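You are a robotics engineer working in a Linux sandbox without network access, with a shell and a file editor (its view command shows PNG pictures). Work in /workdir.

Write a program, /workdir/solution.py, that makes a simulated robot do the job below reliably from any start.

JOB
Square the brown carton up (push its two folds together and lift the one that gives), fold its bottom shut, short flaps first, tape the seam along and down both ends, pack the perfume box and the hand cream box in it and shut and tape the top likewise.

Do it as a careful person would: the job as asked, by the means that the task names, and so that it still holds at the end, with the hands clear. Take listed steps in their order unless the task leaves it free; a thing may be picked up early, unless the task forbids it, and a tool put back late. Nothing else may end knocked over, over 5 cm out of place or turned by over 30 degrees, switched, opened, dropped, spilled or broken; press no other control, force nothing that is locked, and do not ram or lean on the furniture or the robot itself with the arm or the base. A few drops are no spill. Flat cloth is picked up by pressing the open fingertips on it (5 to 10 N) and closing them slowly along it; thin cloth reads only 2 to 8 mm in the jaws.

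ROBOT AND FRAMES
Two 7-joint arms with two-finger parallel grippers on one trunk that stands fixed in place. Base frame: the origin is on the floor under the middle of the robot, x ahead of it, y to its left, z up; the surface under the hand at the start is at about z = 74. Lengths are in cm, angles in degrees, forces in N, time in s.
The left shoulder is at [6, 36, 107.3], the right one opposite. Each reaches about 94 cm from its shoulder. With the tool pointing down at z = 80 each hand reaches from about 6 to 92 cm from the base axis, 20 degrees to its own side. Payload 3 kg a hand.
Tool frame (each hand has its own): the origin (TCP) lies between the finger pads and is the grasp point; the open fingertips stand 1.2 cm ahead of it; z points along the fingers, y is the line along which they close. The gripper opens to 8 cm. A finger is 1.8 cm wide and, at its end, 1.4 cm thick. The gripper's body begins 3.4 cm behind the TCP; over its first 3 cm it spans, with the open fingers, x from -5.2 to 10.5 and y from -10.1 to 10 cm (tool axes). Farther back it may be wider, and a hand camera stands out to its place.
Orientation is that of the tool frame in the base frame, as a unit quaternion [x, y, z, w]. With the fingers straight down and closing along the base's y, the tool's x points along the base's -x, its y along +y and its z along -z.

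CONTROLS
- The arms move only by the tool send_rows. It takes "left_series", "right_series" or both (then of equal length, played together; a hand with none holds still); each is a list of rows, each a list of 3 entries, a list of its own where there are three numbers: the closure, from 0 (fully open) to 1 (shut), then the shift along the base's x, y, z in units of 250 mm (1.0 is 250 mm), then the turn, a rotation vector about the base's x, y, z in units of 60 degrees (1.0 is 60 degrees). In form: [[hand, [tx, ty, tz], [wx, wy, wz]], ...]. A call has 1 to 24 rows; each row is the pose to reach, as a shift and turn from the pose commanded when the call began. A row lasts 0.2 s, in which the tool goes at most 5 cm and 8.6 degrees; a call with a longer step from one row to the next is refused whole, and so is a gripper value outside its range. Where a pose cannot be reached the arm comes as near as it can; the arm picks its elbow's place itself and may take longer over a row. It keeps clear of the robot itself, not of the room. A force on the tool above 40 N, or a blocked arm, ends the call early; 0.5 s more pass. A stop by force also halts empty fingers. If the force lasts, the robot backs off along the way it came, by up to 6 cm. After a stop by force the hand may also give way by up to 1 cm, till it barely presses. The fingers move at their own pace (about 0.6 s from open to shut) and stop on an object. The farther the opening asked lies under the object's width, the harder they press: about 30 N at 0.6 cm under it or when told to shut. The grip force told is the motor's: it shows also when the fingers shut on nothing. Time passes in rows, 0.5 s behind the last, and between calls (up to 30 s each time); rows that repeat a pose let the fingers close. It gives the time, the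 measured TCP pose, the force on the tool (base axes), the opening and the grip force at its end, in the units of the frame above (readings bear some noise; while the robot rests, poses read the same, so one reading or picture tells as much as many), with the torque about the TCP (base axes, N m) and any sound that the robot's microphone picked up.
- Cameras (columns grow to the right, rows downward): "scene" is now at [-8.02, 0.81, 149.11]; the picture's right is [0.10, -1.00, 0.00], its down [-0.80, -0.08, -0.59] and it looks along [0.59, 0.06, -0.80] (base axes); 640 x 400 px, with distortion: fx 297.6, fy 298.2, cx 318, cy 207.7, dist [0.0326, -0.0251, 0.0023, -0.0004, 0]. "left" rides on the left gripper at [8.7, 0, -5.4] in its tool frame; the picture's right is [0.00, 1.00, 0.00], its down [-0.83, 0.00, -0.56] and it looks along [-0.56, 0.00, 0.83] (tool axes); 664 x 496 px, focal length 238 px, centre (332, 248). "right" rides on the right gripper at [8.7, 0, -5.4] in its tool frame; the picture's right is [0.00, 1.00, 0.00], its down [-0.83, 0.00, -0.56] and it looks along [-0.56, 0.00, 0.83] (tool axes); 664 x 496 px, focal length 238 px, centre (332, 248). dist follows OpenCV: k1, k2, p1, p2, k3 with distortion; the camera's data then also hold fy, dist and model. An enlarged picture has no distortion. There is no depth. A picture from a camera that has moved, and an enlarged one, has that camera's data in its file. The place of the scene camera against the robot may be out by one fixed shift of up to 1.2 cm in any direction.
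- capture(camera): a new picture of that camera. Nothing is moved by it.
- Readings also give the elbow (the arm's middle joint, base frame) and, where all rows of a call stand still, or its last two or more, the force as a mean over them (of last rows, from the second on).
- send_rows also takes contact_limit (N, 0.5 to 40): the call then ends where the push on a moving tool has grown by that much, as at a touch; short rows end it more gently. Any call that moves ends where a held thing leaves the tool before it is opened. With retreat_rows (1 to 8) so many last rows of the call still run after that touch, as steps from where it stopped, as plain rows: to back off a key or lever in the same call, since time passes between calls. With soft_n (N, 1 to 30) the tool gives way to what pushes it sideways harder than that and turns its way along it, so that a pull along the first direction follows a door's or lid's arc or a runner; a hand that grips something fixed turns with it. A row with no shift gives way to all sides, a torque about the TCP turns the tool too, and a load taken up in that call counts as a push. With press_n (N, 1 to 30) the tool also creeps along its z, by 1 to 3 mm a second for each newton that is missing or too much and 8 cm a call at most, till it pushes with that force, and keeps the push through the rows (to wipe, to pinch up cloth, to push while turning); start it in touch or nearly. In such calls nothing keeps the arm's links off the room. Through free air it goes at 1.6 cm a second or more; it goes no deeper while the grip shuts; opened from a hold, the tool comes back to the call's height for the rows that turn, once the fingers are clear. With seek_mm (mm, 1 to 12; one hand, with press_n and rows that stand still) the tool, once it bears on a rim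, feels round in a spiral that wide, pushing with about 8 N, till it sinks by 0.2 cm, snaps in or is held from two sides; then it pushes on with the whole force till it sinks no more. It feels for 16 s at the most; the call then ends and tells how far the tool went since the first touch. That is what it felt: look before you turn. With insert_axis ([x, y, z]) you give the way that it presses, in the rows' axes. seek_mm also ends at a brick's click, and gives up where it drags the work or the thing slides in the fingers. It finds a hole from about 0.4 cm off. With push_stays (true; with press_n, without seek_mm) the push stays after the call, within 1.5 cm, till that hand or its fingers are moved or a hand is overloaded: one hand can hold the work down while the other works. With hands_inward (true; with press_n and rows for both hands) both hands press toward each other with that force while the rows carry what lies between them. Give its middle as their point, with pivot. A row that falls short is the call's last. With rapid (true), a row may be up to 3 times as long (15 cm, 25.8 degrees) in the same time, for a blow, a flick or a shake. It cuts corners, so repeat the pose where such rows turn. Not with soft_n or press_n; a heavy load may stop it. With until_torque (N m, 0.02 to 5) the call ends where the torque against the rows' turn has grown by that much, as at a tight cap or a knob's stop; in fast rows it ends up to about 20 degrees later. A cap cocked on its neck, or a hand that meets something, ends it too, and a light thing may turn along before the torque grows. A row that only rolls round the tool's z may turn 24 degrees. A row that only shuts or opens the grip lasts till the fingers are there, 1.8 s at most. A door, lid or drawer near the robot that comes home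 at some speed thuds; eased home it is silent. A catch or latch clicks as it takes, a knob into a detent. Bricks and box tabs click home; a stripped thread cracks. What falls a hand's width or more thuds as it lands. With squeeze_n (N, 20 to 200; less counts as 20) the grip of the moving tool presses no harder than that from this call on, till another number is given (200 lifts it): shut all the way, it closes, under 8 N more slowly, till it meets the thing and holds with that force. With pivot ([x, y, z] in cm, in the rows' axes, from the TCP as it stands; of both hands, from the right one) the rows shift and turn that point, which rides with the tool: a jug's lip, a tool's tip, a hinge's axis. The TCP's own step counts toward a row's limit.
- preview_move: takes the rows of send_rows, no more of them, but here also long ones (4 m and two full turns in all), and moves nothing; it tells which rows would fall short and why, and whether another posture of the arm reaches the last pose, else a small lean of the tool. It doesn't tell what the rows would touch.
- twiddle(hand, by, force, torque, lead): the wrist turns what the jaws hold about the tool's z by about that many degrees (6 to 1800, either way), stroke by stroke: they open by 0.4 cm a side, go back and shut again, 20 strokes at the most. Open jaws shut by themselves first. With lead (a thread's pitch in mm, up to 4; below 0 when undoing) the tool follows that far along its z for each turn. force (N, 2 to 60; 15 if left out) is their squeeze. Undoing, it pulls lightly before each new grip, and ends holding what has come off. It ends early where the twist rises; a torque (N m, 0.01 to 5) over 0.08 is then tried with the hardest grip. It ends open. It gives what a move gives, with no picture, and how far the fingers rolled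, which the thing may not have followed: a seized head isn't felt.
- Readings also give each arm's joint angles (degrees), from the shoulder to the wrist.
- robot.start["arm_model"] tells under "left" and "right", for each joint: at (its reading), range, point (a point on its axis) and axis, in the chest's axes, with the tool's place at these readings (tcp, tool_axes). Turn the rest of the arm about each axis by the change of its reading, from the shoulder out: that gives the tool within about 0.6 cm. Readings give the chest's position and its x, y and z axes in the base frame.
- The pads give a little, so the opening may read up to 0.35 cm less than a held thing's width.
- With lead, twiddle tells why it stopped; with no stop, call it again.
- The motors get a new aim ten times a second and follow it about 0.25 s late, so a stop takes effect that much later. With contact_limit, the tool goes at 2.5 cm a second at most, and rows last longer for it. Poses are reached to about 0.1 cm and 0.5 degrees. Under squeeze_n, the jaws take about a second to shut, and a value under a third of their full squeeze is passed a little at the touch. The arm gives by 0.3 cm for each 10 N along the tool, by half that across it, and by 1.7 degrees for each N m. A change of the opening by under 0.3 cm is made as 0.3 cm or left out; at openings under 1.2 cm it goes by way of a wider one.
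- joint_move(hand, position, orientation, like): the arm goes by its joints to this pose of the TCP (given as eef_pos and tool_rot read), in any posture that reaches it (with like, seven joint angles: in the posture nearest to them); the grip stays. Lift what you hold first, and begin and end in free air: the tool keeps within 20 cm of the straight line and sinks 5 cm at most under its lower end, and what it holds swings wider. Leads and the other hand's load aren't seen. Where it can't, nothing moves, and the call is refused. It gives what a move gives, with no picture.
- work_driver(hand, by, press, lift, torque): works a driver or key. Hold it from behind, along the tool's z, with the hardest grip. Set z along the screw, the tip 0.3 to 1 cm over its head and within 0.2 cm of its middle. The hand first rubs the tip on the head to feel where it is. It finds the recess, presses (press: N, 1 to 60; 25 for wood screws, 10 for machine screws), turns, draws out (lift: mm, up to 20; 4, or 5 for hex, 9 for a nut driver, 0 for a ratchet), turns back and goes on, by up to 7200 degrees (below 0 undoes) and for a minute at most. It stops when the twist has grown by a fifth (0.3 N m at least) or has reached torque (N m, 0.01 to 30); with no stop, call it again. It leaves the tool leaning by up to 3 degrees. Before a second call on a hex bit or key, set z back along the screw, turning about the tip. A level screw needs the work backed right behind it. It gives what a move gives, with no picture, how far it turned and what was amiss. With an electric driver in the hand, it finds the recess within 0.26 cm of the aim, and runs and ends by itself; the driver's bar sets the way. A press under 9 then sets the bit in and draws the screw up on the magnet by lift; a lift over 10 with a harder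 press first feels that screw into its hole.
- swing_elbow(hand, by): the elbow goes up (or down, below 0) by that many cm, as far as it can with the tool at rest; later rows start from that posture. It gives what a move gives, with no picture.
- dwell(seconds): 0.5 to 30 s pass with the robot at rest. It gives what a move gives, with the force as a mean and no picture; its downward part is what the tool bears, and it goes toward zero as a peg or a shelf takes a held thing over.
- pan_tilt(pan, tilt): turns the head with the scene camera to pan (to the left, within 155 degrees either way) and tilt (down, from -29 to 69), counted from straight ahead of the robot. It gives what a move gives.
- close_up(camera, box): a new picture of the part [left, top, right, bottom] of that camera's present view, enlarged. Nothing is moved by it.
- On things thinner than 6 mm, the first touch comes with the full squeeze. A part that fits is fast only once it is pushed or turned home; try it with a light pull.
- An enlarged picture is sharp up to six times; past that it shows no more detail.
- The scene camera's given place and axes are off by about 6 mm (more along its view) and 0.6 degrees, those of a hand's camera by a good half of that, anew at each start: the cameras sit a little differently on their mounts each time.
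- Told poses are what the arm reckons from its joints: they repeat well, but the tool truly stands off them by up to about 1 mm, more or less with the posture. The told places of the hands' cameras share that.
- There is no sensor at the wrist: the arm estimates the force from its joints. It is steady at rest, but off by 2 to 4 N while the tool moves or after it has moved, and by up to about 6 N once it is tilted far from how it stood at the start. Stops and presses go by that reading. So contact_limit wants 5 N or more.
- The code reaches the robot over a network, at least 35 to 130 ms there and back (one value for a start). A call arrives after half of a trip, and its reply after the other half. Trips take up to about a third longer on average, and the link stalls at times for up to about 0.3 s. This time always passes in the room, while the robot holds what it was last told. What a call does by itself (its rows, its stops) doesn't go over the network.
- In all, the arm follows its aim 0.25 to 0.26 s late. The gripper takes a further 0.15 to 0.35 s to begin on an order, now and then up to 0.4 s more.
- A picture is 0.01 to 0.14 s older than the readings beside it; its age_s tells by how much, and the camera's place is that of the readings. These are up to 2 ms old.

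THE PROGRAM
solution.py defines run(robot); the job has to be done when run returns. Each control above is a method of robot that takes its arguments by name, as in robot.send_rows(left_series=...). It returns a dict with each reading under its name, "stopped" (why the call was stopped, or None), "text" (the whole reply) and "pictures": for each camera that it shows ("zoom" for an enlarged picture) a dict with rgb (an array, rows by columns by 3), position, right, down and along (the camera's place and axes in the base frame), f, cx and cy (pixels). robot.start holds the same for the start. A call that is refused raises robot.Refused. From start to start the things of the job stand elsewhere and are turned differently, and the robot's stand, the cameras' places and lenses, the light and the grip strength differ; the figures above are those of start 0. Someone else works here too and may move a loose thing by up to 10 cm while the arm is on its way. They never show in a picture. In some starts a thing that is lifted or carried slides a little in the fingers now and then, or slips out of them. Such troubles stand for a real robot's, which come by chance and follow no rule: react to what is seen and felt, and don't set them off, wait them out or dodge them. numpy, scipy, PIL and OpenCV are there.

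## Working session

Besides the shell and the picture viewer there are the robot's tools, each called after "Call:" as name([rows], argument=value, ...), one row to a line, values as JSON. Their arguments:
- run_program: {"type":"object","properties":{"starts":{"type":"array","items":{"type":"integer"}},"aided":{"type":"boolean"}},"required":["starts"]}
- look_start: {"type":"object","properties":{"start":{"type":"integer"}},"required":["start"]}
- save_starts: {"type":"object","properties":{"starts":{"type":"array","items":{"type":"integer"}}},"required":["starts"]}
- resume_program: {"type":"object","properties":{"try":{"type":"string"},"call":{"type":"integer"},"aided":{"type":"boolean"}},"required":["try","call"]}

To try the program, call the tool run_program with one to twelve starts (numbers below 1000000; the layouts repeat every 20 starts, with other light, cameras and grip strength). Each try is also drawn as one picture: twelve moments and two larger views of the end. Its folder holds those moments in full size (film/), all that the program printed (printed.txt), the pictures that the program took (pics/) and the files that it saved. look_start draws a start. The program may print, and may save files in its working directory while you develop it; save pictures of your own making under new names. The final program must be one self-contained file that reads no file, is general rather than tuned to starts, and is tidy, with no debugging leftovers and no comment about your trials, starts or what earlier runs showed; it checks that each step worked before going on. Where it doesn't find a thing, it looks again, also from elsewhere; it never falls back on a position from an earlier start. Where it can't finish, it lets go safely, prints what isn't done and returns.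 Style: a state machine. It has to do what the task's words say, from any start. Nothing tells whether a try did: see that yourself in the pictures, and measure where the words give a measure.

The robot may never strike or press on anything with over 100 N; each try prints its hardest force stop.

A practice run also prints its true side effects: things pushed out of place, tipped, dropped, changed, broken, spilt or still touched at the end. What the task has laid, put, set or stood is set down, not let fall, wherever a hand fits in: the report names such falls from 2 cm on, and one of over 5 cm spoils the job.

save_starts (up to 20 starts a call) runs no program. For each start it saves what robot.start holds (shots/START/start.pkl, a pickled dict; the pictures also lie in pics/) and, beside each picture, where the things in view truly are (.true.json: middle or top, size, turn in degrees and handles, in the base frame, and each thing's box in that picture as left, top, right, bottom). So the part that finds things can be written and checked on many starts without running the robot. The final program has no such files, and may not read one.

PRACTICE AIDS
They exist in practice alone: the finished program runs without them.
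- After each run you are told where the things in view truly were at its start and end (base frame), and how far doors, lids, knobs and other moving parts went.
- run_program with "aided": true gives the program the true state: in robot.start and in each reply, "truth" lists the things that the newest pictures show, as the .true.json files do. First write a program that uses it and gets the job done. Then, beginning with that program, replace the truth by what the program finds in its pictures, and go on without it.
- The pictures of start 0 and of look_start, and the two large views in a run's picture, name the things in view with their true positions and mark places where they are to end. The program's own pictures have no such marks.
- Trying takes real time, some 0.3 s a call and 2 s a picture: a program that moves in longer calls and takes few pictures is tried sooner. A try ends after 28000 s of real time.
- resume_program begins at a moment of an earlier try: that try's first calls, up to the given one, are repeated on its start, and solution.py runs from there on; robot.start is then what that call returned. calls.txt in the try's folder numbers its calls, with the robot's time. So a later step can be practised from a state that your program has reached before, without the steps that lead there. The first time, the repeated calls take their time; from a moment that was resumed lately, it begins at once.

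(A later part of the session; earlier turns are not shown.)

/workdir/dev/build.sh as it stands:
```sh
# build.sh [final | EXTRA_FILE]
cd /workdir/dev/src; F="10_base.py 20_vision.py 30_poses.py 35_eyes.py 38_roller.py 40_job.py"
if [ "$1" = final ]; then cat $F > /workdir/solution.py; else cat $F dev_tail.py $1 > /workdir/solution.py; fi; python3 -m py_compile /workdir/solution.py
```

Call:
run_program(starts=[103,118,104,105,108,109], aided=true)

```text
start 103: the program ran to its end; ended at 299 s after 130 calls; force stops 1, the hardest at 40 N; side effects: none; picture: runs/094_start103/film.png
truly, at the start (base frame, cm): brown carton middle [45.5, -8.5, 74.2], turned -90.0 degrees; perfume box middle [49.5, 28.8, 76.4], turned -154.0 degrees; brown carton inside top [41.2, -8.5, 81.8], turned -90.0 degrees; hand cream box middle [55.3, 18.2, 76.2], turned -149.0 degrees; brown carton back top flap middle [54.1, -23.5, 75.1], turned to 0.0 degrees (shut 90.0, open 0.0); wooden tray middle [52.4, 23.5, 74.6], turned -61.0 degrees; brown carton back wall middle [45.5, -23.5, 75.1], turned to 178.0 degrees (shut 90.0, open 0.0); brown carton front top flap middle [54.1, -8.5, 74.2], turned to 0.0 degrees (shut 90.0, open 0.0); brown carton left top flap middle [53.7, -5.0, 74.8], turned to 0.0 degrees (shut 90.0, open 0.0); carton leaflet middle [85.5, -16.0, 87.3], turned -90.0 degrees; brown carton back bottom flap middle [36.8, -23.5, 75.1], turned to 0.0 degrees (shut 90.0, open 0.0); brown carton left wall middle [45.5, -5.0, 74.8], turned to 2.0 degrees (shut 90.0, open 0.0); red tape gun middle [47.6, -46.9, 76.9], turned 0.0 degrees; brown carton front bottom flap middle [36.8, -8.5, 74.2], turned to 0.0 degrees (shut 90.0, open 0.0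); brown carton left bottom flap middle [37.2, -5.0, 74.8], turned to 0.0 degrees (shut 90.0, open 0.0)
truly, at the end (base frame, cm): brown carton middle [53.2, -13.2, 74.2], turned -103.0 degrees; perfume box middle [49.5, 28.8, 76.4], turned -154.0 degrees; brown carton inside top [49.1, -12.3, 81.8], turned -103.0 degrees; hand cream box middle [55.3, 18.2, 76.2], turned -149.0 degrees; red tape gun middle [47.7, -47.7, 76.9], turned -1.0 degrees; wooden tray middle [52.4, 23.5, 74.6], turned -61.0 degrees; brown carton right wall middle [49.0, -31.2, 75.4], turned to 9.1 degrees (shut 90.0, open 0.0); brown carton back wall middle [49.8, -27.7, 76.9], turned to 170.9 degrees (shut 90.0, open 0.0); brown carton right bottom flap middle [41.0, -29.3, 75.4], turned to 0.3 degrees (shut 90.0, open 0.0); brown carton back bottom flap middle [41.4, -25.7, 76.9], turned to 0.3 degrees (shut 90.0, open 0.0); brown carton right top flap middle [57.0, -33.1, 75.4], turned to 0.7 degrees (shut 90.0, open 0.0); brown carton back top flap middle [58.2, -29.6, 77.0], turned to -0.3 degrees (shut 90.0, open 0.0)
truly, parts that move: brown carton back top flap turns from 90 (shut) to 0 (open) degrees: 0 at the start, -0.5 to 0.1 on the way, -0.3 at the end; brown carton back wall turns from 90 (shut) to 0 (open) degrees: 178 at the start, 93 to 178 on the way, 170.9 at the end; brown carton front top flap turns from 90 (shut) to 0 (open) degrees: 0 at the start, 0 to 0.9 on the way, 0.6 at the end; brown carton left top flap turns from 90 (shut) to 0 (open) degrees: 0 at the start, 0 to 0 on the way, -0 at the end; brown carton back bottom flap turns from 90 (shut) to 0 (open) degrees: 0 at the start, 0 to 0.3 on the way, 0.3 at the end; brown carton left wall turns from 90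 (shut) to 0 (open) degrees: 2 at the start, 2 to 87 on the way, 9.1 at the end; brown carton front bottom flap turns from 90 (shut) to 0 (open) degrees: 0 at the start, 0 to 1.1 on the way, 0.7 at the end; brown carton left bottom flap turns from 90 (shut) to 0 (open) degrees: 0 at the start, -0.8 to 0.4 on the way, -0.7 at the end
square: stopped in row 3 (right hand): the force on the tool passed its limit at 40 N (the readings are from after the stop); the commanded pose is now the measured one
Not done: square the carton up, shut its bottom, tape its bottom, pack the perfume box, pack the hand cream box, shut its top, tape its top

start 118: the program ran to its end; ended at 689 s after 326 calls; force stops 5, the hardest at 57 N; side effects: none; picture: runs/094_start118/film.png
truly, at the start (base frame, cm): brown carton middle [44.1, -16.8, 74.2], turned -107.0 degrees; perfume box middle [52.4, 25.9, 76.4], turned -126.0 degrees; brown carton inside top [40.0, -15.6, 81.8], turned -107.0 degrees; hand cream box middle [62.4, 19.3, 76.2], turned -121.0 degrees; brown carton back top flap middle [47.9, -33.7, 75.1], turned to 0.0 degrees (shut 90.0, open 0.0); wooden tray middle [57.4, 22.6, 74.6], turned -34.0 degrees; carton leaflet middle [85.5, -28.8, 87.3], turned -88.0 degrees; brown carton front top flap middle [52.3, -19.4, 74.2], turned to 0.0 degrees (shut 90.0, open 0.0); brown carton left top flap middle [53.0, -15.9, 74.8], turned to 0.0 degrees (shut 90.0, open 0.0); brown carton back wall middle [39.6, -31.1, 75.1], turned to 178.0 degrees (shut 90.0, open 0.0); brown carton left wall middle [45.1, -13.4, 74.8], turned to 2.0 degrees (shut 90.0, open 0.0); red tape gun middle [45.5, -54.6, 76.9], turned -17.0 degrees; brown carton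 back bottom flap middle [31.4, -28.6, 75.1], turned to 0.0 degrees (shut 90.0, open 0.0); brown carton front bottom flap middle [35.8, -14.2, 74.2], turned to 0.0 degrees (shut 90.0, open 0.0); brown carton left bottom flap middle [37.2, -11.0, 74.8], turned to 0.0 degrees (shut 90.0, open 0.0)
truly, at the end (base frame, cm): brown carton middle [52.6, -6.0, 79.0], turned 24.0 degrees; hand cream box middle [56.2, -13.7, 79.9], turned 114.0 degrees; red tape gun middle [46.1, -54.5, 76.9], turned -16.0 degrees; brown carton back top flap middle [58.8, -19.6, 87.6], turned to 5.6 degrees (shut 90.0, open 0.0); wooden tray middle [57.4, 22.6, 74.6], turned -34.0 degrees; brown carton left top flap middle [49.1, -16.0, 83.9], turned to 83.3 degrees (shut 90.0, open 0.0); brown carton front top flap middle [52.7, -6.3, 87.6], turned to 5.7 degrees (shut 90.0, open 0.0); brown carton left wall middle [45.6, -17.6, 79.0], turned to 89.7 degrees (shut 90.0, open 0.0); brown carton back wall middle [59.0, -20.0, 79.0], turned to 90.3 degrees (shut 90.0, open 0.0)
truly, parts that move: brown carton back top flap turns from 90 (shut) to 0 (open) degrees: 0 at the start, -93.5 to 21.4 on the way, 5.6 at the end; brown carton front top flap turns from 90 (shut) to 0 (open) degrees: 0 at the start, -93.2 to 26.4 on the way, 5.7 at the end; brown carton left top flap turns from 90 (shut) to 0 (open) degrees: 0 at the start, 0 to 137.6 on the way, 83.3 at the end; brown carton back wall turns from 90 (shut) to 0 (open) degrees: 178 at the start, 46.6 to 178 on the way, 90.3 at the end; brown carton left wall turns from 90 (shut) to 0 (open) degrees: 2 at the start, 2 to 133.4 on the way, 89.7 at the end; brown carton back bottom flap turns from 90 (shut) to 0 (open) degrees: 0 at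 the start, 0 to 90.6 on the way, 90.2 at the end; brown carton front bottom flap turns from 90 (shut) to 0 (open) degrees: 0 at the start, -0.1 to 90.5 on the way, 90.2 at the end; brown carton left bottom flap turns from 90 (shut) to 0 (open) degrees: 0 at the start, 0 to 156.6 on the way, 90.8 at the end
square: stopped in row 5 (left hand): the force on the tool passed its limit at 40 N (the readings are from after the stop); the commanded pose is now the measured one
fold_long_flaps: stopped in row 6 (left hand): the force on the tool passed its limit at 57 N (the readings are from after the stop); the commanded pose is now the measured one
fold_long_flaps: stopped in row 5 (left hand): the force on the tool passed its limit at 51 N (the readings are from after the stop); the commanded pose is now the measured one
fold_long_flaps: stopped in row 5 (left hand): the force on the tool passed its limit at 54 N (the readings are from after the stop); the commanded pose is now the measured one
fold_long_flaps: stopped in row 5 (left hand): the force on the tool passed its limit at 55 N (the readings are from after the stop); the commanded pose is now the measured one
Not done: shut its top, tape its top

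start 104: the program ran to its end; ended at 771 s after 338 calls; force stops 0; side effects: none; picture: runs/094_start104/film.png
truly, at the start (base frame, cm): brown carton middle [58.4, -10.5, 74.2], turned 43.0 degrees; perfume box middle [55.7, 18.7, 76.4], turned -45.0 degrees; brown carton inside top [61.3, -13.6, 81.8], turned 43.0 degrees; hand cream box middle [63.8, 27.5, 76.2], turned -40.0 degrees; brown carton left bottom flap middle [61.4, -18.9, 74.8], turned to 0.0 degrees (shut 90.0, open 0.0); brown carton left wall middle [55.8, -12.9, 74.8], turned to 2.0 degrees (shut 90.0, open 0.0); brown carton front bottom flap middle [64.3, -16.8, 74.2], turned to 0.0 degrees (shut 90.0, open 0.0); wooden tray middle [59.8, 23.1, 74.6], turned 47.0 degrees; brown carton left top flap middle [50.2, -6.8, 74.8], turned to 0.0 degrees (shut 90.0, open 0.0); brown carton front top flap middle [52.5, -4.2, 74.2], turned to 0.0 degrees (shut 90.0, open 0.0); red tape gun middle [60.7, -45.3, 76.9], turned -4.0 degrees; brown carton back top flap middle [63.5, 6.0, 75.1], turned to 0.0 degrees (shut 90.0, open 0.0); brown carton back bottom flap middle [75.3, -6.7, 75.1], turned to 0.0 degrees (shut 90.0, open 0.0); brown carton back wall middle [69.4, -0.3, 75.1], turned to 178.0 degrees (shut 90.0, open 0.0)
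truly, at the end (base frame, cm): brown carton middle [52.0, -6.0, 79.0], turned 25.0 degrees; red tape gun middle [61.0, -45.5, 76.9], turned -5.0 degrees; wooden tray middle [59.8, 23.1, 74.6], turned 47.0 degrees; brown carton left top flap middle [48.7, -16.0, 83.1], turned to 95.1 degrees (shut 90.0, open 0.0); brown carton back top flap middle [57.1, -16.4, 83.8], turned to 90.4 degrees (shut 90.0, open 0.0); brown carton left wall middle [45.3, -17.7, 79.0], turned to 89.3 degrees (shut 90.0, open 0.0); brown carton back wall middle [58.7, -19.9, 79.0], turned to 90.7 degrees (shut 90.0, open 0.0); brown carton front top flap middle [53.7, -9.5, 83.8], turned to 90.5 degrees (shut 90.0, open 0.0)
truly, parts that move: brown carton left bottom flap turns from 90 (shut) to 0 (open) degrees: 0 at the start, 0 to 153.9 on the way, 89.7 at the end; brown carton left wall turns from 90 (shut) to 0 (open) degrees: 2 at the start, 2 to 133.6 on the way, 89.3 at the end; brown carton front bottom flap turns from 90 (shut) to 0 (open) degrees: 0 at the start, 0 to 90.5 on the way, 90 at the end; brown carton left top flap turns from 90 (shut) to 0 (open) degrees: 0 at the start, 0 to 158.5 on the way, 95.1 at the end; brown carton front top flap turns from 90 (shut) to 0 (open) degrees: 0 at the start, -93.4 to 90.6 on the way, 90.5 at the end; brown carton back top flap turns from 90 (shut) to 0 (open) degrees: 0 at the start, -94 to 90.5 on the way, 90.4 at the end; brown carton back bottom flap turns from 90 (shut) to 0 (open) degrees: 0 at the start, 0 to 90.6 on the way, 90 at the end; brown carton back wall turns from 90 (shut) to 0 (open) degrees: 178 at the start, 46.4 to 178 on the way, 90.7 at the end
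The carton is packed and taped.

start 105: the program ran to its end; ended at 552 s after 283 calls; force stops 0; side effects: parcel gun is still touched; picture: runs/094_start105/film.png
truly, at the start (base frame, cm): brown carton middle [53.6, -10.5, 74.2], turned -55.0 degrees; perfume box middle [47.8, 19.4, 76.4], turned -108.0 degrees; brown carton inside top [50.1, -13.0, 81.8], turned -55.0 degrees; hand cream box middle [59.4, 16.3, 76.2], turned -103.0 degrees; brown carton back bottom flap middle [55.1, -27.8, 75.1], turned to 0.0 degrees (shut 90.0, open 0.0); brown carton back wall middle [62.2, -22.8, 75.1], turned to 178.0 degrees (shut 90.0, open 0.0); brown carton back top flap middle [69.3, -17.9, 75.1], turned to 0.0 degrees (shut 90.0, open 0.0); brown carton front bottom flap middle [46.5, -15.5, 74.2], turned to 0.0 degrees (shut 90.0, open 0.0); wooden tray middle [53.6, 17.8, 74.6], turned -15.0 degrees; brown carton left bottom flap middle [44.8, -12.4, 74.8], turned to 0.0 degrees (shut 90.0, open 0.0); brown carton left wall middle [51.6, -7.7, 74.8], turned to 2.0 degrees (shut 90.0, open 0.0); brown carton front top flap middle [60.7, -5.6, 74.2], turned to 0.0 degrees (shut 90.0, open 0.0); red tape gun middle [49.8, -49.7, 76.9], turned -18.0 degrees; brown carton left top flap middle [58.3, -2.9, 74.8], turned to 0.0 degrees (shut 90.0, open 0.0); carton leaflet middle [91.5, -20.3, 87.3], turned -70.0 degrees
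truly, at the end (base frame, cm): brown carton middle [52.5, -3.1, 86.4], turned -155.0 degrees; perfume box middle [47.8, 19.4, 76.4], turned -108.0 degrees; brown carton inside top [55.7, -10.1, 90.6], turned -155.0 degrees; hand cream box middle [59.4, 16.3, 76.2], turned -103.0 degrees; brown carton right bottom flap middle [49.0, -13.3, 90.5], turned to 95.2 degrees (shut 90.0, open 0.0); red tape gun middle [31.7, -43.9, 76.9], turned 167.0 degrees; brown carton right wall middle [45.5, -14.9, 86.4], turned to 89.4 degrees (shut 90.0, open 0.0); wooden tray middle [53.6, 17.8, 74.6], turned -15.0 degrees; brown carton back bottom flap middle [57.2, -13.7, 91.2], turned to 90.5 degrees (shut 90.0, open 0.0); brown carton back wall middle [58.9, -17.1, 86.4], turned to 90.6 degrees (shut 90.0, open 0.0); brown carton front bottom flap middle [54.1, -6.6, 91.2], turned to 90.5 degrees (shut 90.0, open 0.0); brown carton left bottom flap middle [62.3, -7.0, 90.7], turned to 92.6 degrees (shut 90.0, open 0.0); brown carton right top flap middle [45.5, -14.9, 78.2], turned to -0.0 degrees (shut 90.0, open 0.0); brown carton front top flap middle [52.5, -3.2, 77.8], turned to 0.5 degrees (shut 90.0, open 0.0); brown carton back top flap middle [58.8, -17.0, 77.8], turned to 1.1 degrees (shut 90.0, open 0.0); brown carton left wall middle [65.8, -5.4, 86.4], turned to 89.4 degrees (shut 90.0, open 0.0)
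truly, parts that move: brown carton back bottom flap turns from 90 (shut) to 0 (open) degrees: 0 at the start, 0 to 90.6 on the way, 90.5 at the end; brown carton back wall turns from 90 (shut) to 0 (open) degrees: 178 at the start, 45 to 178 on the way, 90.6 at the end; brown carton back top flap turns from 90 (shut) to 0 (open) degrees: 0 at the start, 0 to 2.3 on the way, 1.1 at the end; brown carton front bottom flap turns from 90 (shut) to 0 (open) degrees: 0 at the start, 0 to 90.5 on the way, 90.5 at the end; brown carton left bottom flap turns from 90 (shut) to 0 (open) degrees: 0 at the start, 0 to 154.4 on the way, 92.6 at the end; brown carton left wall turns from 90 (shut) to 0 (open) degrees: 2 at the start, 2 to 135 on the way, 89.4 at the end; brown carton front top flap turns from 90 (shut) to 0 (open) degrees: 0 at the start, -0.6 to 0.8 on the way, 0.5 at the end; brown carton left top flap turns from 90 (shut) to 0 (open) degrees: 0 at the start, 0 to 0 on the way, 0 at the end
return_gun: the gun is not where it should be
fetch_gun: the right hand did not reach its pose
fetch_gun: the right hand did not reach its pose
fetch_gun: the right hand did not reach its pose
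fetch_gun: the right hand did not reach its pose
fetch_gun: the right hand did not reach its pose
fetch_gun: the right hand did not reach its pose
fetch_gun: the right hand did not reach its pose
fetch_gun: the right hand did not reach its pose
fetch_gun: the right hand did not reach its pose
fetch_gun: the right hand did not reach its pose
Not done: shut its bottom, tape its bottom, pack the perfume box, pack the hand cream box, shut its top, tape its top, put the tape gun back

start 108: the program ran to its end; ended at 709 s after 317 calls; force stops 0; side effects: none; picture: runs/094_start108/film.png
truly, at the start (base frame, cm): brown carton middle [52.7, -3.2, 74.2], turned -118.0 degrees; perfume box middle [60.3, 23.0, 76.4], turned 21.0 degrees; brown carton inside top [49.0, -1.2, 81.8], turned -118.0 degrees; hand cream box middle [55.5, 34.0, 76.2], turned 26.0 degrees; brown carton back top flap middle [53.4, -20.5, 75.1], turned to 0.0 degrees (shut 90.0, open 0.0); brown carton back wall middle [45.8, -16.5, 75.1], turned to 178.0 degrees (shut 90.0, open 0.0); wooden tray middle [57.9, 28.5, 74.6], turned 113.0 degrees; brown carton front top flap middle [60.3, -7.2, 74.2], turned to 0.0 degrees (shut 90.0, open 0.0); brown carton left top flap middle [61.6, -3.9, 74.8], turned to 0.0 degrees (shut 90.0, open 0.0); brown carton back bottom flap middle [38.1, -12.5, 75.1], turned to 0.0 degrees (shut 90.0, open 0.0); brown carton left wall middle [54.3, -0.1, 74.8], turned to 2.0 degrees (shut 90.0, open 0.0); brown carton front bottom flap middle [45.0, 0.8, 74.2], turned to 0.0 degrees (shut 90.0, open 0.0); brown carton left bottom flap middle [47.0, 3.7, 74.8], turned to 0.0 degrees (shut 90.0, open 0.0); red tape gun middle [49.9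, -47.3, 76.9], turned 0.0 degrees; carton leaflet middle [91.6, -15.6, 87.3], turned -90.0 degrees
truly, at the end (base frame, cm): brown carton middle [52.2, -3.3, 79.0], turned 25.0 degrees; red tape gun middle [50.0, -47.1, 76.9], turned 0.0 degrees; wooden tray middle [57.9, 28.5, 74.6], turned 113.0 degrees; brown carton left top flap middle [48.8, -13.5, 83.2], turned to 92.7 degrees (shut 90.0, open 0.0); brown carton back top flap middle [56.9, -13.8, 83.8], turned to 90.4 degrees (shut 90.0, open 0.0); brown carton left wall middle [45.3, -15.1, 79.0], turned to 91.2 degrees (shut 90.0, open 0.0); brown carton front top flap middle [53.9, -6.7, 83.8], turned to 90.4 degrees (shut 90.0, open 0.0); brown carton back wall middle [58.6, -17.3, 79.0], turned to 88.8 degrees (shut 90.0, open 0.0)
truly, parts that move: brown carton back top flap turns from 90 (shut) to 0 (open) degrees: 0 at the start, -94.5 to 90.4 on the way, 90.4 at the end; brown carton back wall turns from 90 (shut) to 0 (open) degrees: 178 at the start, 45.6 to 178 on the way, 88.8 at the end; brown carton front top flap turns from 90 (shut) to 0 (open) degrees: 0 at the start, -94.3 to 90.5 on the way, 90.4 at the end; brown carton left top flap turns from 90 (shut) to 0 (open) degrees: 0 at the start, 0 to 154.7 on the way, 92.7 at the end; brown carton back bottom flap turns from 90 (shut) to 0 (open) degrees: 0 at the start, 0 to 90.5 on the way, 90 at the end; brown carton left wall turns from 90 (shut) to 0 (open) degrees: 2 at the start, 2 to 134.4 on the way, 91.2 at the end; brown carton front bottom flap turns from 90 (shut) to 0 (open) degrees: 0 at the start, 0 to 90.5 on the way, 90 at the end; brown carton left bottom flap turns from 90 (shut) to 0 (open) degrees: 0 at the start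, 0 to 156.8 on the way, 91 at the end
The carton is packed and taped.

start 109: the program ran to its end; ended at 733 s after 331 calls; force stops 0; side effects: none; picture: runs/094_start109/film.png
truly, at the start (base frame, cm): brown carton middle [50.8, -7.4, 74.2], turned -25.0 degrees; perfume box middle [58.0, 21.4, 76.4], turned 85.0 degrees; brown carton inside top [49.0, -11.3, 81.8], turned -25.0 degrees; hand cream box middle [46.0, 22.0, 76.2], turned 90.0 degrees; brown carton back bottom flap middle [60.8, -21.6, 75.1], turned to 0.0 degrees (shut 90.0, open 0.0); brown carton back wall middle [64.4, -13.7, 75.1], turned to 178.0 degrees (shut 90.0, open 0.0); wooden tray middle [52.0, 21.7, 74.6], turned 177.0 degrees; brown carton back top flap middle [68.0, -5.9, 75.1], turned to 0.0 degrees (shut 90.0, open 0.0); brown carton front bottom flap middle [47.1, -15.3, 74.2], turned to 0.0 degrees (shut 90.0, open 0.0); brown carton left bottom flap middle [44.1, -13.5, 74.8], turned to 0.0 degrees (shut 90.0, open 0.0); brown carton left wall middle [47.6, -6.0, 74.8], turned to 2.0 degrees (shut 90.0, open 0.0); brown carton left top flap middle [51.0, 1.5, 74.8], turned to 0.0 degrees (shut 90.0, open 0.0); brown carton front top flap middle [54.4, 0.4, 74.2], turned to 0.0 degrees (shut 90.0, open 0.0); red tape gun middle [54.2, -50.5, 76.9], turned -11.0 degrees; carton leaflet middle [96.1, -6.8, 87.3], turned -94.0 degrees
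truly, at the end (base frame, cm): brown carton middle [52.0, -6.3, 79.0], turned 25.0 degrees; red tape gun middle [54.4, -50.2, 76.9], turned -11.0 degrees; wooden tray middle [52.0, 21.7, 74.6], turned 177.0 degrees; brown carton left top flap middle [48.6, -16.5, 83.1], turned to 94.4 degrees (shut 90.0, open 0.0); brown carton back top flap middle [56.8, -16.8, 83.8], turned to 90.5 degrees (shut 90.0, open 0.0); brown carton left wall middle [45.2, -18.1, 79.0], turned to 90.6 degrees (shut 90.0, open 0.0); brown carton back wall middle [58.5, -20.2, 79.0], turned to 89.4 degrees (shut 90.0, open 0.0); brown carton front top flap middle [53.7, -9.7, 83.8], turned to 90.5 degrees (shut 90.0, open 0.0)
truly, parts that move: brown carton back bottom flap turns from 90 (shut) to 0 (open) degrees: 0 at the start, 0 to 90.5 on the way, 90 at the end; brown carton back wall turns from 90 (shut) to 0 (open) degrees: 178 at the start, 45 to 178 on the way, 89.4 at the end; brown carton back top flap turns from 90 (shut) to 0 (open) degrees: 0 at the start, -94.3 to 90.6 on the way, 90.5 at the end; brown carton front bottom flap turns from 90 (shut) to 0 (open) degrees: 0 at the start, 0 to 90.6 on the way, 90 at the end; brown carton left bottom flap turns from 90 (shut) to 0 (open) degrees: 0 at the start, 0 to 156.4 on the way, 90.8 at the end; brown carton left wall turns from 90 (shut) to 0 (open) degrees: 2 at the start, 2 to 135 on the way, 90.6 at the end; brown carton left top flap turns from 90 (shut) to 0 (open) degrees: 0 at the start, 0 to 157.4 on the way, 94.4 at the end; brown carton front top flap turns from 90 (shut) to 0 (open) degrees: 0 at the start, -93.5 to 90.5 on the way, 90.5 at the end
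The carton is packed and taped.
```

```bash
cd /workdir; sed -n 1,32p runs/094_start103/log.txt | cut -c1-330; grep -n "^STATE" runs/094_start103/log.txt | tail -22 | awk '{print $2,$4}' | tr '\n' ';'; echo; echo ---- 118; grep -B4 -A3 "^STATE.* square" runs/094_start118/log.txt | cut -c1-330 | head -30; sed -n 33,50p runs/094_start103/calls.txt | cut -c1-150
```

```text
STATE #0 t=0 survey elbows 0 0
    box [49.2 29.4 26.2] err(al -0.00 ac 0.64 yaw 0.2) (0.6s)
    box [55.1 18.9 30.2] err(al 0.15 ac 0.76 yaw -0.8) (0.6s)
    gun 0 [47.9 -47.0 0.5] TRUE [47.6, -46.9, 76.9] yaw 0.0 tilt 0 h [[38.2, -48.7, 76.9]] (7.8s)
    calibrate [-0.5 -1.1 0.0] (0.0s)
    survey edge 24.0 leaflet [76.5 -15.2 -0.0] goods ['[49.5 28.9 25.2]', '[55.3 18.2 31.2]'] gun [47.8 -47.1 0.0] flat [45.1 -16.3 269.8] shift [-0.5 -1.1 0.0] err(al 0.27 ac -0.39 yaw -0.2) (10.3s)
STATE #21 t=4 place_flat elbows 35 -35
    from_hands carton [45.7 -15.8 269.8] guess [45.1 -16.3 269.8] err(al -0.23 ac 0.17 yaw -0.2) (0.2s)
    from_hands carton [54.6 -14.9 250.8] guess [54.0 -15.0 250.0] err(al -0.18 ac 0.29 yaw 0.8) (0.2s)
STATE #30 t=29 place_flat elbows 28 -34
STATE #30 t=29 square elbows 0 0
    from_hands carton [54.3 -14.5 250.5] guess [54.6 -14.9 250.8] err(al -0.45 ac -0.08 yaw 0.5) (0.2s)
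   #41 send_rows [] stopped in row 3 (right hand): the force on the tool passed its limit at 40 N (the readings are from after the stop); the commanded pose is now the measured one
   TROUBLE l [57.6 -5.6 76.4] e[0.0 0.0 0.0] F[-0.1 5.6 0.1] w0.00 g22 J[-8,60,45,103,-20,27,-73] | r [48.8 -30.6 90.4] e[0.0 0.0 0.0] F[-1.1 -2.9 0.8] w0.45 g0 J[33,-4,-27,152,8,29,108]
time: 53.8
left_eef_pos: [57.58, -5.59, 76.37]
left_tool_rot: [0.791, 0.56, -0.201, 0.143]
left_wrist_force: [-0.1, 5.6, 0.1]
left_ft_torque: [-0.61, -0.05, 0.09]
left_grip_width: 0.0
left_gripper_force: 21.5
left_joint angles: [-7.6, 60.2, 44.6, 103.1, -19.9, 27.4, -72.9]
left_elbow: [36.8, 34.31, 117.91]
right_eef_pos: [48.82, -30.64, 90.4]
right_tool_rot: [0.816, 0.576, 0.045, -0.03]
right_wris
STATE #41 t=54 recover elbows 34 -39
STATE #45 t=64 inspect elbows 41 -42
    jury {'flat/2/0': 81.9, 'lying/30/0': 100.0, 'lying/60/0': 78.3, 'lying/90/0': 60.6}
    carton ('lying', 30, 0) [54.1 -15.6 251.0] planned [56.8 -7.4 250.5] err(al 0.55 ac 0.11 yaw 0.0) Kw=148 rw=32 (2.0s)
STATE #51 t=67 check_walls elbows 31 -32
    wall_angle 29 [54.0 -15.7 252.5] (0.3s)
#0 survey;#21 place_flat;#30 place_flat;#30 square;#41 recover;#45 inspect;#51 check_walls;#51 square;#63 inspect;#69 check_walls;#69 square;#81 inspect;#87 check_walls;#87 square;#99 inspect;#105 check_walls;#105 square;#117 inspect;#123 check_walls;#123 give_up;#130 report;
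---- 118
STATE #21 t=6 place_flat elbows 34 -36
    from_hands carton [42.1 -23.9 251.5] guess [41.6 -24.6 253.8] err(al -0.08 ac 0.15 yaw -1.5) (0.2s)
    from_hands carton [48.1 -18.6 256.5] guess [48.0 -19.0 260.0] err(al -0.04 ac 0.12 yaw -1.5) (0.2s)
STATE #30 t=32 place_flat elbows 25 -17
STATE #30 t=32 square elbows 0 0
    from_hands carton [47.9 -18.7 257.5] guess [48.1 -18.6 256.5] err(al 0.06 ac -0.05 yaw -0.5) (0.2s)
   #37 send_rows [] stopped in row 5 (left hand): the force on the tool passed its limit at 40 N (the readings are from after the stop); the commanded pose is now the measured one
   TROUBLE l [52.3 0.9 75.3] e[0.0 0.0 0.0] F[2.1 0.2 0.8] w0.00 g0 J[6,42,27,118,-31,25,-47] | r [43.6 -38.1 75.9] e[0.0 0.0 0.0] F[-0.6 0.7 1.4] w0.00 g27 J[-96,-67,110,149,99,65,38]
--
STATE #41 t=53 inspect elbows 31 -32
    jury {'flat/2/0': 100.0, 'lying/30/0': 82.6, 'lying/60/0': 66.4, 'lying/90/0': 55.2}
    carton ('flat', 2, 0) [47.8 -19.4 257.2] planned [47.9 -18.7 257.5] err(al 0.75 ac 0.04 yaw -0.8) Kw=178 rw=2 (2.1s)
STATE #47 t=56 place_flat elbows 31 -32
STATE #47 t=56 square elbows 0 0
    from_hands carton [47.8 -18.8 257.8] guess [47.8 -19.4 257.5] err(al 0.14 ac -0.10 yaw -0.2) (0.2s)
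STATE #61 t=106 inspect elbows 31 -42
    jury {'flat/2/0': 59.9, 'lying/30/0': 78.7, 'lying/60/0': 78.2, 'lying/90/0': 100.0}
33 37.0 s capture
34 37.1 s capture
35 38.5 s send_rows
36 40.3 s send_rows
37 42.9 s send_rows
38 46.2 s send_rows
39 51.6 s send_rows
40 52.8 s send_rows
41 53.8 s send_rows
42 55.2 s send_rows
43 57.5 s send_rows
44 60.5 s joint_move
45 64.4 s joint_move
46 65.4 s send_rows
47 66.1 s joint_move
48 66.9 s joint_move
49 67.0 s close_up
50 67.0 s capture
```

```bash
cd /workdir && awk '/STATE.*check_box/{c++} c>=1' runs/094_start118/log.txt | cut -c1-200 | head -34; echo --- 105;  awk '/STATE.*return_gun/{c++} c>=1' runs/094_start105/log.txt | cut -c1-300 | grep -v "^left_\|^right_\|^time" | head -22
```

```text
STATE #216 t=469 check_box elbows 36 -31
    share 0.18 (0.0s)
STATE #218 t=470 inspect elbows 22 -31
    carton ('upright', 0, -50) [55.8 -13.4 244.5] planned [55.8 -13.3 245.0] err(al -0.04 ac 0.37 yaw -1.3) Ktf=-49 Kw=91 ftf=-49 lbf=92 lw=89 (0.5s)
STATE #224 t=477 pack elbows 31 -31
    box [63.0 19.5 57.8] err(al 0.49 ac -0.42 yaw -1.2) (0.7s)
    from_hands hand cream box [62.3 18.8 59.0] guess [63.0 19.5 57.8] err(al -0.49 ac -0.14 yaw 0.0) (0.1s)
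    touch True left z 80.79 w4.06 (0.0s)
STATE #240 t=511 check_box elbows 31 -31
    share 0.18 (0.0s)
STATE #242 t=511 inspect elbows 23 -31
    carton ('upright', 0, -50) [55.7 -13.4 244.5] planned [55.8 -13.4 245.0] err(al 0.05 ac 0.34 yaw -1.3) Ktf=-49 Kw=91 ftf=-49 lbf=92 lw=89 (0.5s)
STATE #248 t=519 fold_short_flaps elbows 31 -31
STATE #253 t=564 inspect elbows 31 -35
    jury {'upright/0/-50': 89.0, 'upright/92/-50': 100.0}
    carton ('upright', 92, -50) [55.7 -13.6 244.0] planned [55.7 -13.4 245.0] err(al 0.15 ac 0.40 yaw -1.8) Ktf=-49 Kw=91 ftf=-49 lbf=91 ltf=83 lw=89 rtf=82 (1.5s)
STATE #259 t=571 check_short_flaps elbows 32 -34
    short_flap_angles [90.0 83.0] (0.0s)
STATE #259 t=571 fold_long_flaps elbows 0 0
   #264 send_rows [] stopped in row 6 (left hand): the force on the tool passed its limit at 57 N (the readings are from after the stop); the commanded pose is now the measured one
   TROUBLE l [52.9 -6.9 89.9] e[0.0 0.0 0.0] F[-0.1 5.1 4.9] w8.00 g0 J[-17,42,56,120,-57,21,11] | r [58.6 -19.2 89.9] e[0.0 0.0 0.0] F[1.0 -3.1 1.7] w8.00 g0 J[-20,21,33,123,17,46,-116]
time: 586.6
left_eef_pos: [52.86, -6.93, 89.92]
left_tool_rot: [0.529, 0.821, -0.116, 0.183]
left_wrist_force: [-0.1, 5.1, 4.9]
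left_ft_torque: [0.06, 0.4, -0.13]
left_grip_width: 8.0
left_gripper_force: 0.0
left_joint angles: [-16.7, 41.6, 56.2, 120.0, -56.8, 21.3, 11.3]
left_elbow: [31.4, 36.41, 127.89]
right_eef_pos: [58.61, -19.18, 89.94]
right_tool_rot: [0.824, -0.525, -0.177, -0.116]
right_w
STATE #264 t=587 recover elbows 37 -38
--- 105
STATE #128 t=298 return_gun elbows 31 -44
    touch True right z 77.56 w2.19 (0.0s)
    MARGIN #136 False 0.57 0.55 0.03 slack 1.7
   TROUBLE l [51.7 12.8 99.5] e[-0.1 0.2 -1.0] F[0.7 -1.1 -0.3] w7.96 g0 J[-19,-1,46,131,1,49,26] | r [45.5 -49.9 86.5] e[-0.0 -0.0 -0.1] F[-0.1 -0.2 -1.3] w6.38 g0 J[-28,2,8,153,0,25,-2]
STATE #136 t=318 recover elbows 32 -48
STATE #140 t=324 inspect elbows 31 -38
    jury {'bottom up/92/50': 96.0, 'bottom up/92/90': 100.0}
    carton ('bottom up', 92, 90) [55.7 -10.0 203.5] planned [55.6 -9.8 205.0] err(al -0.09 ac -0.12 yaw -1.6) Kbf=90 Kw=91 fbf=90 lbf=93 lw=89 rbf=95 rw=89 (1.6s)
STATE #146 t=327 fetch_gun elbows 31 -32
    gun 180 [31.1 -43.9 162.8] TRUE [31.9, -44.0, 76.7] yaw 164.0 tilt 171 h [[40.3, -48.2, 78.0]] (6.7s)
    route 8: 31,-44,163 40,-52,210 46,-55,255 46,-55,270 (0.9s)
    stroke right 8 cam -130..-23 lean -0 (0.6s)
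   TROUBLE l [45.0 26.0 110.0] e[0.0 0.0 0.0] F[-0.6 -0.6 -0.3] w7.96 g0 J[-8,-35,22,148,12,55,5] | r [28.0 -42.0 97.3] e[0.0 0.0 0.0] F[-1.3 0.6 -0.7] w4.79 g0 J[40,-99,-61,174,-62,102,-15]
STATE #150 t=341 recover elbows 31 -62
STATE #154 t=348 inspect elbows 31 -61
    carton ('bottom up', 92, 90) [55.7 -9.9 203.5] planned [55.7 -10.0 205.0] err(al -0.12 ac -0.18 yaw -1.6) Kbf=90 Kw=91 fbf=90 lbf=93 lw=89 rbf=95 rw=89 (0.5s)
STATE #160 t=351 fetch_gun elbows 31 -32
    gun 180 [31.0 -43.8 164.5] TRUE [31.7, -43.9, 76.8] yaw 166.0 tilt 167 h [[40.2, -47.8, 78.8]] (6.9s)
    route 8: 31,-44,164 40,-52,210 46,-55,255 46,-55,270 (0.8s)
    stroke right 8 cam -130..-25 lean -0 (0.5s)
   TROUBLE l [45.0 26.0 110.0] e[0.0 0.0 0.0] F[-1.0 -0.8 -0.7] w7.96 g0 J[-8,-35,22,148,12,55,5] | r [27.9 -42.1 97.3] e[0.0 0.0 0.0] F[-1.5 -1.3 -0.6] w4.79 g0 J[40,-99,-61,174,-62,102,-15]
STATE #164 t=364 recover elbows 31 -62
```

```bash
cd /workdir && sed -n 33,58p runs/094_start103/log.txt | cut -c1-200; cat dev/mk.sh; sed -n 1,60p dev/kin.py
```

```text
STATE #51 t=67 square elbows 0 0
STATE #63 t=114 inspect elbows 29 -40
    MARGIN #69 True 0.14 0.13 0.19 slack 1.0
    jury {'lying/30/0': 100.0, 'lying/60/0': 73.7, 'lying/90/0': 54.4}
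    carton ('lying', 30, 0) [53.5 -13.8 256.5] planned [54.0 -15.7 251.0] err(al 0.90 ac 0.12 yaw 1.5) Kw=171 rw=9 (1.6s)
STATE #69 t=122 check_walls elbows 31 -32
    wall_angle 7 [53.8 -12.7 256.1] (0.3s)
STATE #69 t=122 square elbows 0 0
STATE #81 t=170 inspect elbows 30 -43
    MARGIN #87 True 0.13 0.13 0.18 slack 1.0
    jury {'lying/30/0': 100.0, 'lying/60/0': 73.5, 'lying/90/0': 53.8}
    carton ('lying', 30, 0) [52.8 -13.7 258.8] planned [53.8 -12.7 256.5] err(al 0.90 ac -0.01 yaw 0.8) Kw=171 rw=9 (1.6s)
STATE #87 t=178 check_walls elbows 32 -32
    wall_angle 6 [52.9 -12.7 259.1] (0.3s)
STATE #87 t=178 square elbows 0 0
STATE #99 t=226 inspect elbows 30 -43
    MARGIN #105 True 0.13 0.13 0.18 slack 1.0
    jury {'lying/30/0': 100.0, 'lying/60/0': 73.5, 'lying/90/0': 54.0}
    carton ('lying', 30, 0) [53.2 -13.7 258.0] planned [52.9 -12.7 256.5] err(al 0.79 ac 0.06 yaw 1.0) Kw=171 rw=9 (1.6s)
STATE #105 t=234 check_walls elbows 32 -32
    wall_angle 6 [53.2 -12.7 258.8] (0.3s)
STATE #105 t=234 square elbows 0 0
STATE #117 t=282 inspect elbows 30 -43
    MARGIN #123 True 0.13 0.13 0.19 slack 1.0
    jury {'lying/30/0': 100.0, 'lying/60/0': 73.6, 'lying/90/0': 54.0}
    carton ('lying', 30, 0) [53.1 -14.2 258.0] planned [53.2 -12.7 256.5] err(al 0.99 ac 0.07 yaw 1.0) Kw=171 rw=9 (1.6s)
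--
32:Run 043: flap_yaw + spread (92 -> rest -47) OK. 043 call 176 = ready to pack c=(52.9,-13.35) a=245.2. Run 044: centre floor is 74.4; tilt 24 -> forearm nudges left short flap; joint_move near things SINKS and drags carton (never use low).
33:Run 045: pack (tilt 18, shift .6, grip top-.8, squeeze 20) + top short flaps (rest 93) OK.
34-Run 046/047: top closure OK (loaded yaw exact) but roller caught on near wall's top edge when pressed in at top-1.2 (wall collision top = hinge-0.6) -> pushes carton. Press in at <= top-1.9; rear holder 0.7 deep. 046 call 233 = roller at e=9, left backing.
35:Run 048: fingertip landed on tray corner (dragged it). Right hand camera INWARD for squaring. Run 049: a WALL is at y~60 on the left (start 3): keep left elbow y<48 (un-lean tool before parking).
36-Run 054: first complete aided success on start 3 (559 s, 229 calls).
37-Run 055 (start 4, grip only 21 N): gun droops to 42deg when gripped at x=-6; at -3.6 holds if lifted slowly. Plan: grip -3.8, pitch about nose on table, measure in-hand pose. Tape only starts if pressed at far wall (listen for rip). dev/exp.sh FILE builds with an experiment run().
38-Run 056: 054's top tape had NO far tail (light contact, 'snap' at corner) -> not a success. Must verify far wall by hand camera (TCP 15 beyond centre, cam yaw 25, z 88).
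39-Run 057: tape needs >~3-4 N; roller lateral stiffness 7 N/cm at far wall -> set deflection 0.85 (cmd - measured). Fresh gun only starts on a wall; after a cut it can start on top too.
40-Run 058: start 14 fully OK (both far tails seen). Nose-pivot gun raise works (droop 2deg at 21 N). Weak jaws get pried: roller force saturates 4.5 N (still sticks) -> use fixed interference (far +1.2, near 0.7), needs carton along +-0.4. 2nd taping gives an early 'snap' at far wall start (harmless). Layout 1: stand_up end yaw must be ~260 (left j7).
41-Run 059: start 15 fully OK (tails seen). Reach model: wrist 20.7 behind TCP, offset 8.8, <=70.5 from shoulder (in_reach). Go to the goods by joint_move (swing) to avoid the left shoulder flip.
--
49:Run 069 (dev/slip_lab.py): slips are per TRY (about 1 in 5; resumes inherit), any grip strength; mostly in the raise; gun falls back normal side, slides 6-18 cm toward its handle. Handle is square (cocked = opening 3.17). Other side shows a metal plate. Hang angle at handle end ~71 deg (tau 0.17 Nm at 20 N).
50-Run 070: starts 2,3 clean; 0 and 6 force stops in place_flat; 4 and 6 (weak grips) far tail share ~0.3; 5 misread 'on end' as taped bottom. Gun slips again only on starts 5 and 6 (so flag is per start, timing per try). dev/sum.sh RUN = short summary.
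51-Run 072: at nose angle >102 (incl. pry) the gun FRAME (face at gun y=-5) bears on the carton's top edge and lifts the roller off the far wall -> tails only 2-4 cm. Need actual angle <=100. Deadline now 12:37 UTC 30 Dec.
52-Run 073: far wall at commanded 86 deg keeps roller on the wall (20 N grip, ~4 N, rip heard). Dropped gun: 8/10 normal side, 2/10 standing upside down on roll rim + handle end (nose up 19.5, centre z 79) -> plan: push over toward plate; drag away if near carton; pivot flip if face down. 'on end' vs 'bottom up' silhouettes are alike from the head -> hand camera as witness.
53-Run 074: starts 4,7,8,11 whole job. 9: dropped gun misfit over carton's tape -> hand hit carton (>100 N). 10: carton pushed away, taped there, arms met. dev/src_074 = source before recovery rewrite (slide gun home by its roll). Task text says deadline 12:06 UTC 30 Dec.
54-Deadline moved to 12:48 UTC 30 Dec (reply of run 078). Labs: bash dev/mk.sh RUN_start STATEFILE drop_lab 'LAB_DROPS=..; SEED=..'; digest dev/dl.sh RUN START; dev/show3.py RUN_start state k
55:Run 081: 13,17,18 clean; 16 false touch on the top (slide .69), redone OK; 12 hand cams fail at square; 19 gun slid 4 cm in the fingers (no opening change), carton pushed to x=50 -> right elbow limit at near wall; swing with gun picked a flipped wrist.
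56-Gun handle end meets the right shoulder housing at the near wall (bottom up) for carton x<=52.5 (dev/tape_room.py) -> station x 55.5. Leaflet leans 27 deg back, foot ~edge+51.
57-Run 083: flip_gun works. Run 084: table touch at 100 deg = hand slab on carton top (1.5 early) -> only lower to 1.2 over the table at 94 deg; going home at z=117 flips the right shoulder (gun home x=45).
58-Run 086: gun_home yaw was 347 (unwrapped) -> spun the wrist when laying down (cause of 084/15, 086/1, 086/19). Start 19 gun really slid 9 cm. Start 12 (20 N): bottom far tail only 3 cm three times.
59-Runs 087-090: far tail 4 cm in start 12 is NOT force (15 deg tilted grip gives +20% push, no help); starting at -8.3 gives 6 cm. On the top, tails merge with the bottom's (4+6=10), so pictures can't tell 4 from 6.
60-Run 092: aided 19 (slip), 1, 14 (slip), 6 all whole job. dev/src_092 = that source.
#!/bin/bash
# mk.sh RUN_start STATEFILE LAB "python settings"
{ echo "RESUME='/workdir/runs/$1/$2.st'"; echo "$4"; [ -n "$3" ] && cat /workdir/dev/$3.py; } > /workdir/dev/x.py; bash /workdir/dev/build.sh /workdir/dev/x.py
import numpy as np, math
from scipy.spatial.transform import Rotation as Rot
def rodr(a,t):
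    K=np.array([[0,-a[2],a[1]],[a[2],0,-a[0]],[-a[1],a[0],0]]); return np.eye(3)+math.sin(t)*K+(1-math.cos(t))*K@K
class Arm:
    def __init__(s,start,h):
        m=start['arm_model'][h]; c=np.array(start['chest position'])
        s.q0=np.array(m['at']); s.lim=np.array(m['range']); s.P=np.array(m['point'])+c
        s.A=np.array(m['axis']); s.A/=np.linalg.norm(s.A,axis=1)[:,None]
        s.tcp=np.array(m['tcp'])+c; U,_,V=np.linalg.svd(np.array(m['tool_axes']).T); s.R=U@V
    def fk(s,q):
        R=np.eye(3); t=np.zeros(3); P=[];A=[]
        for i in range(7):
            P.append(R@s.P[i]+t); A.append(R@s.A[i]); Q=rodr(s.A[i],math.radians(q[i]-s.q0[i]))
            t=t+R@(s.P[i]-Q@s.P[i]); R=R@Q
        return R@s.tcp+t,R@s.R,np.array(P),np.array(A)
    def ik(s,p,R,q,rest=None,it=40,pull=0.15):
        q=np.array(q,float); mid=s.lim.mean(1); half=(s.lim[:,1]-s.lim[:,0])/2
        for k in range(it):
            x,X,P,A=s.fk(q); e=np.r_[(p-x)/20,Rot.from_matrix(R@X.T).as_rotvec()]
            J=np.vstack([np.cross(A,x-P).T/20,A.T]); Ji=J.T@np.linalg.inv(J@J.T+1e-3*np.eye(6))
            n=(q-mid)/half; g=-n**7*0.6
            if rest is not None: g=g+pull*np.radians(rest-q)*np.array([1,.3,1,0,.3,0,0])
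            d=Ji@e+((np.eye(7)-Ji@J)@g if k<it-6 else 0); d*=min(1,0.3/max(1e-9,abs(d).max()))
            q=np.clip(q+np.degrees(d),s.lim[:,0],s.lim[:,1])
        x,X,P,A=s.fk(q)
        return q,np.linalg.norm(p-x)+20*Rot.from_matrix(R@X.T).magnitude(),(np.minimum(q-s.lim[:,0],s.lim[:,1]-q)).min()
```

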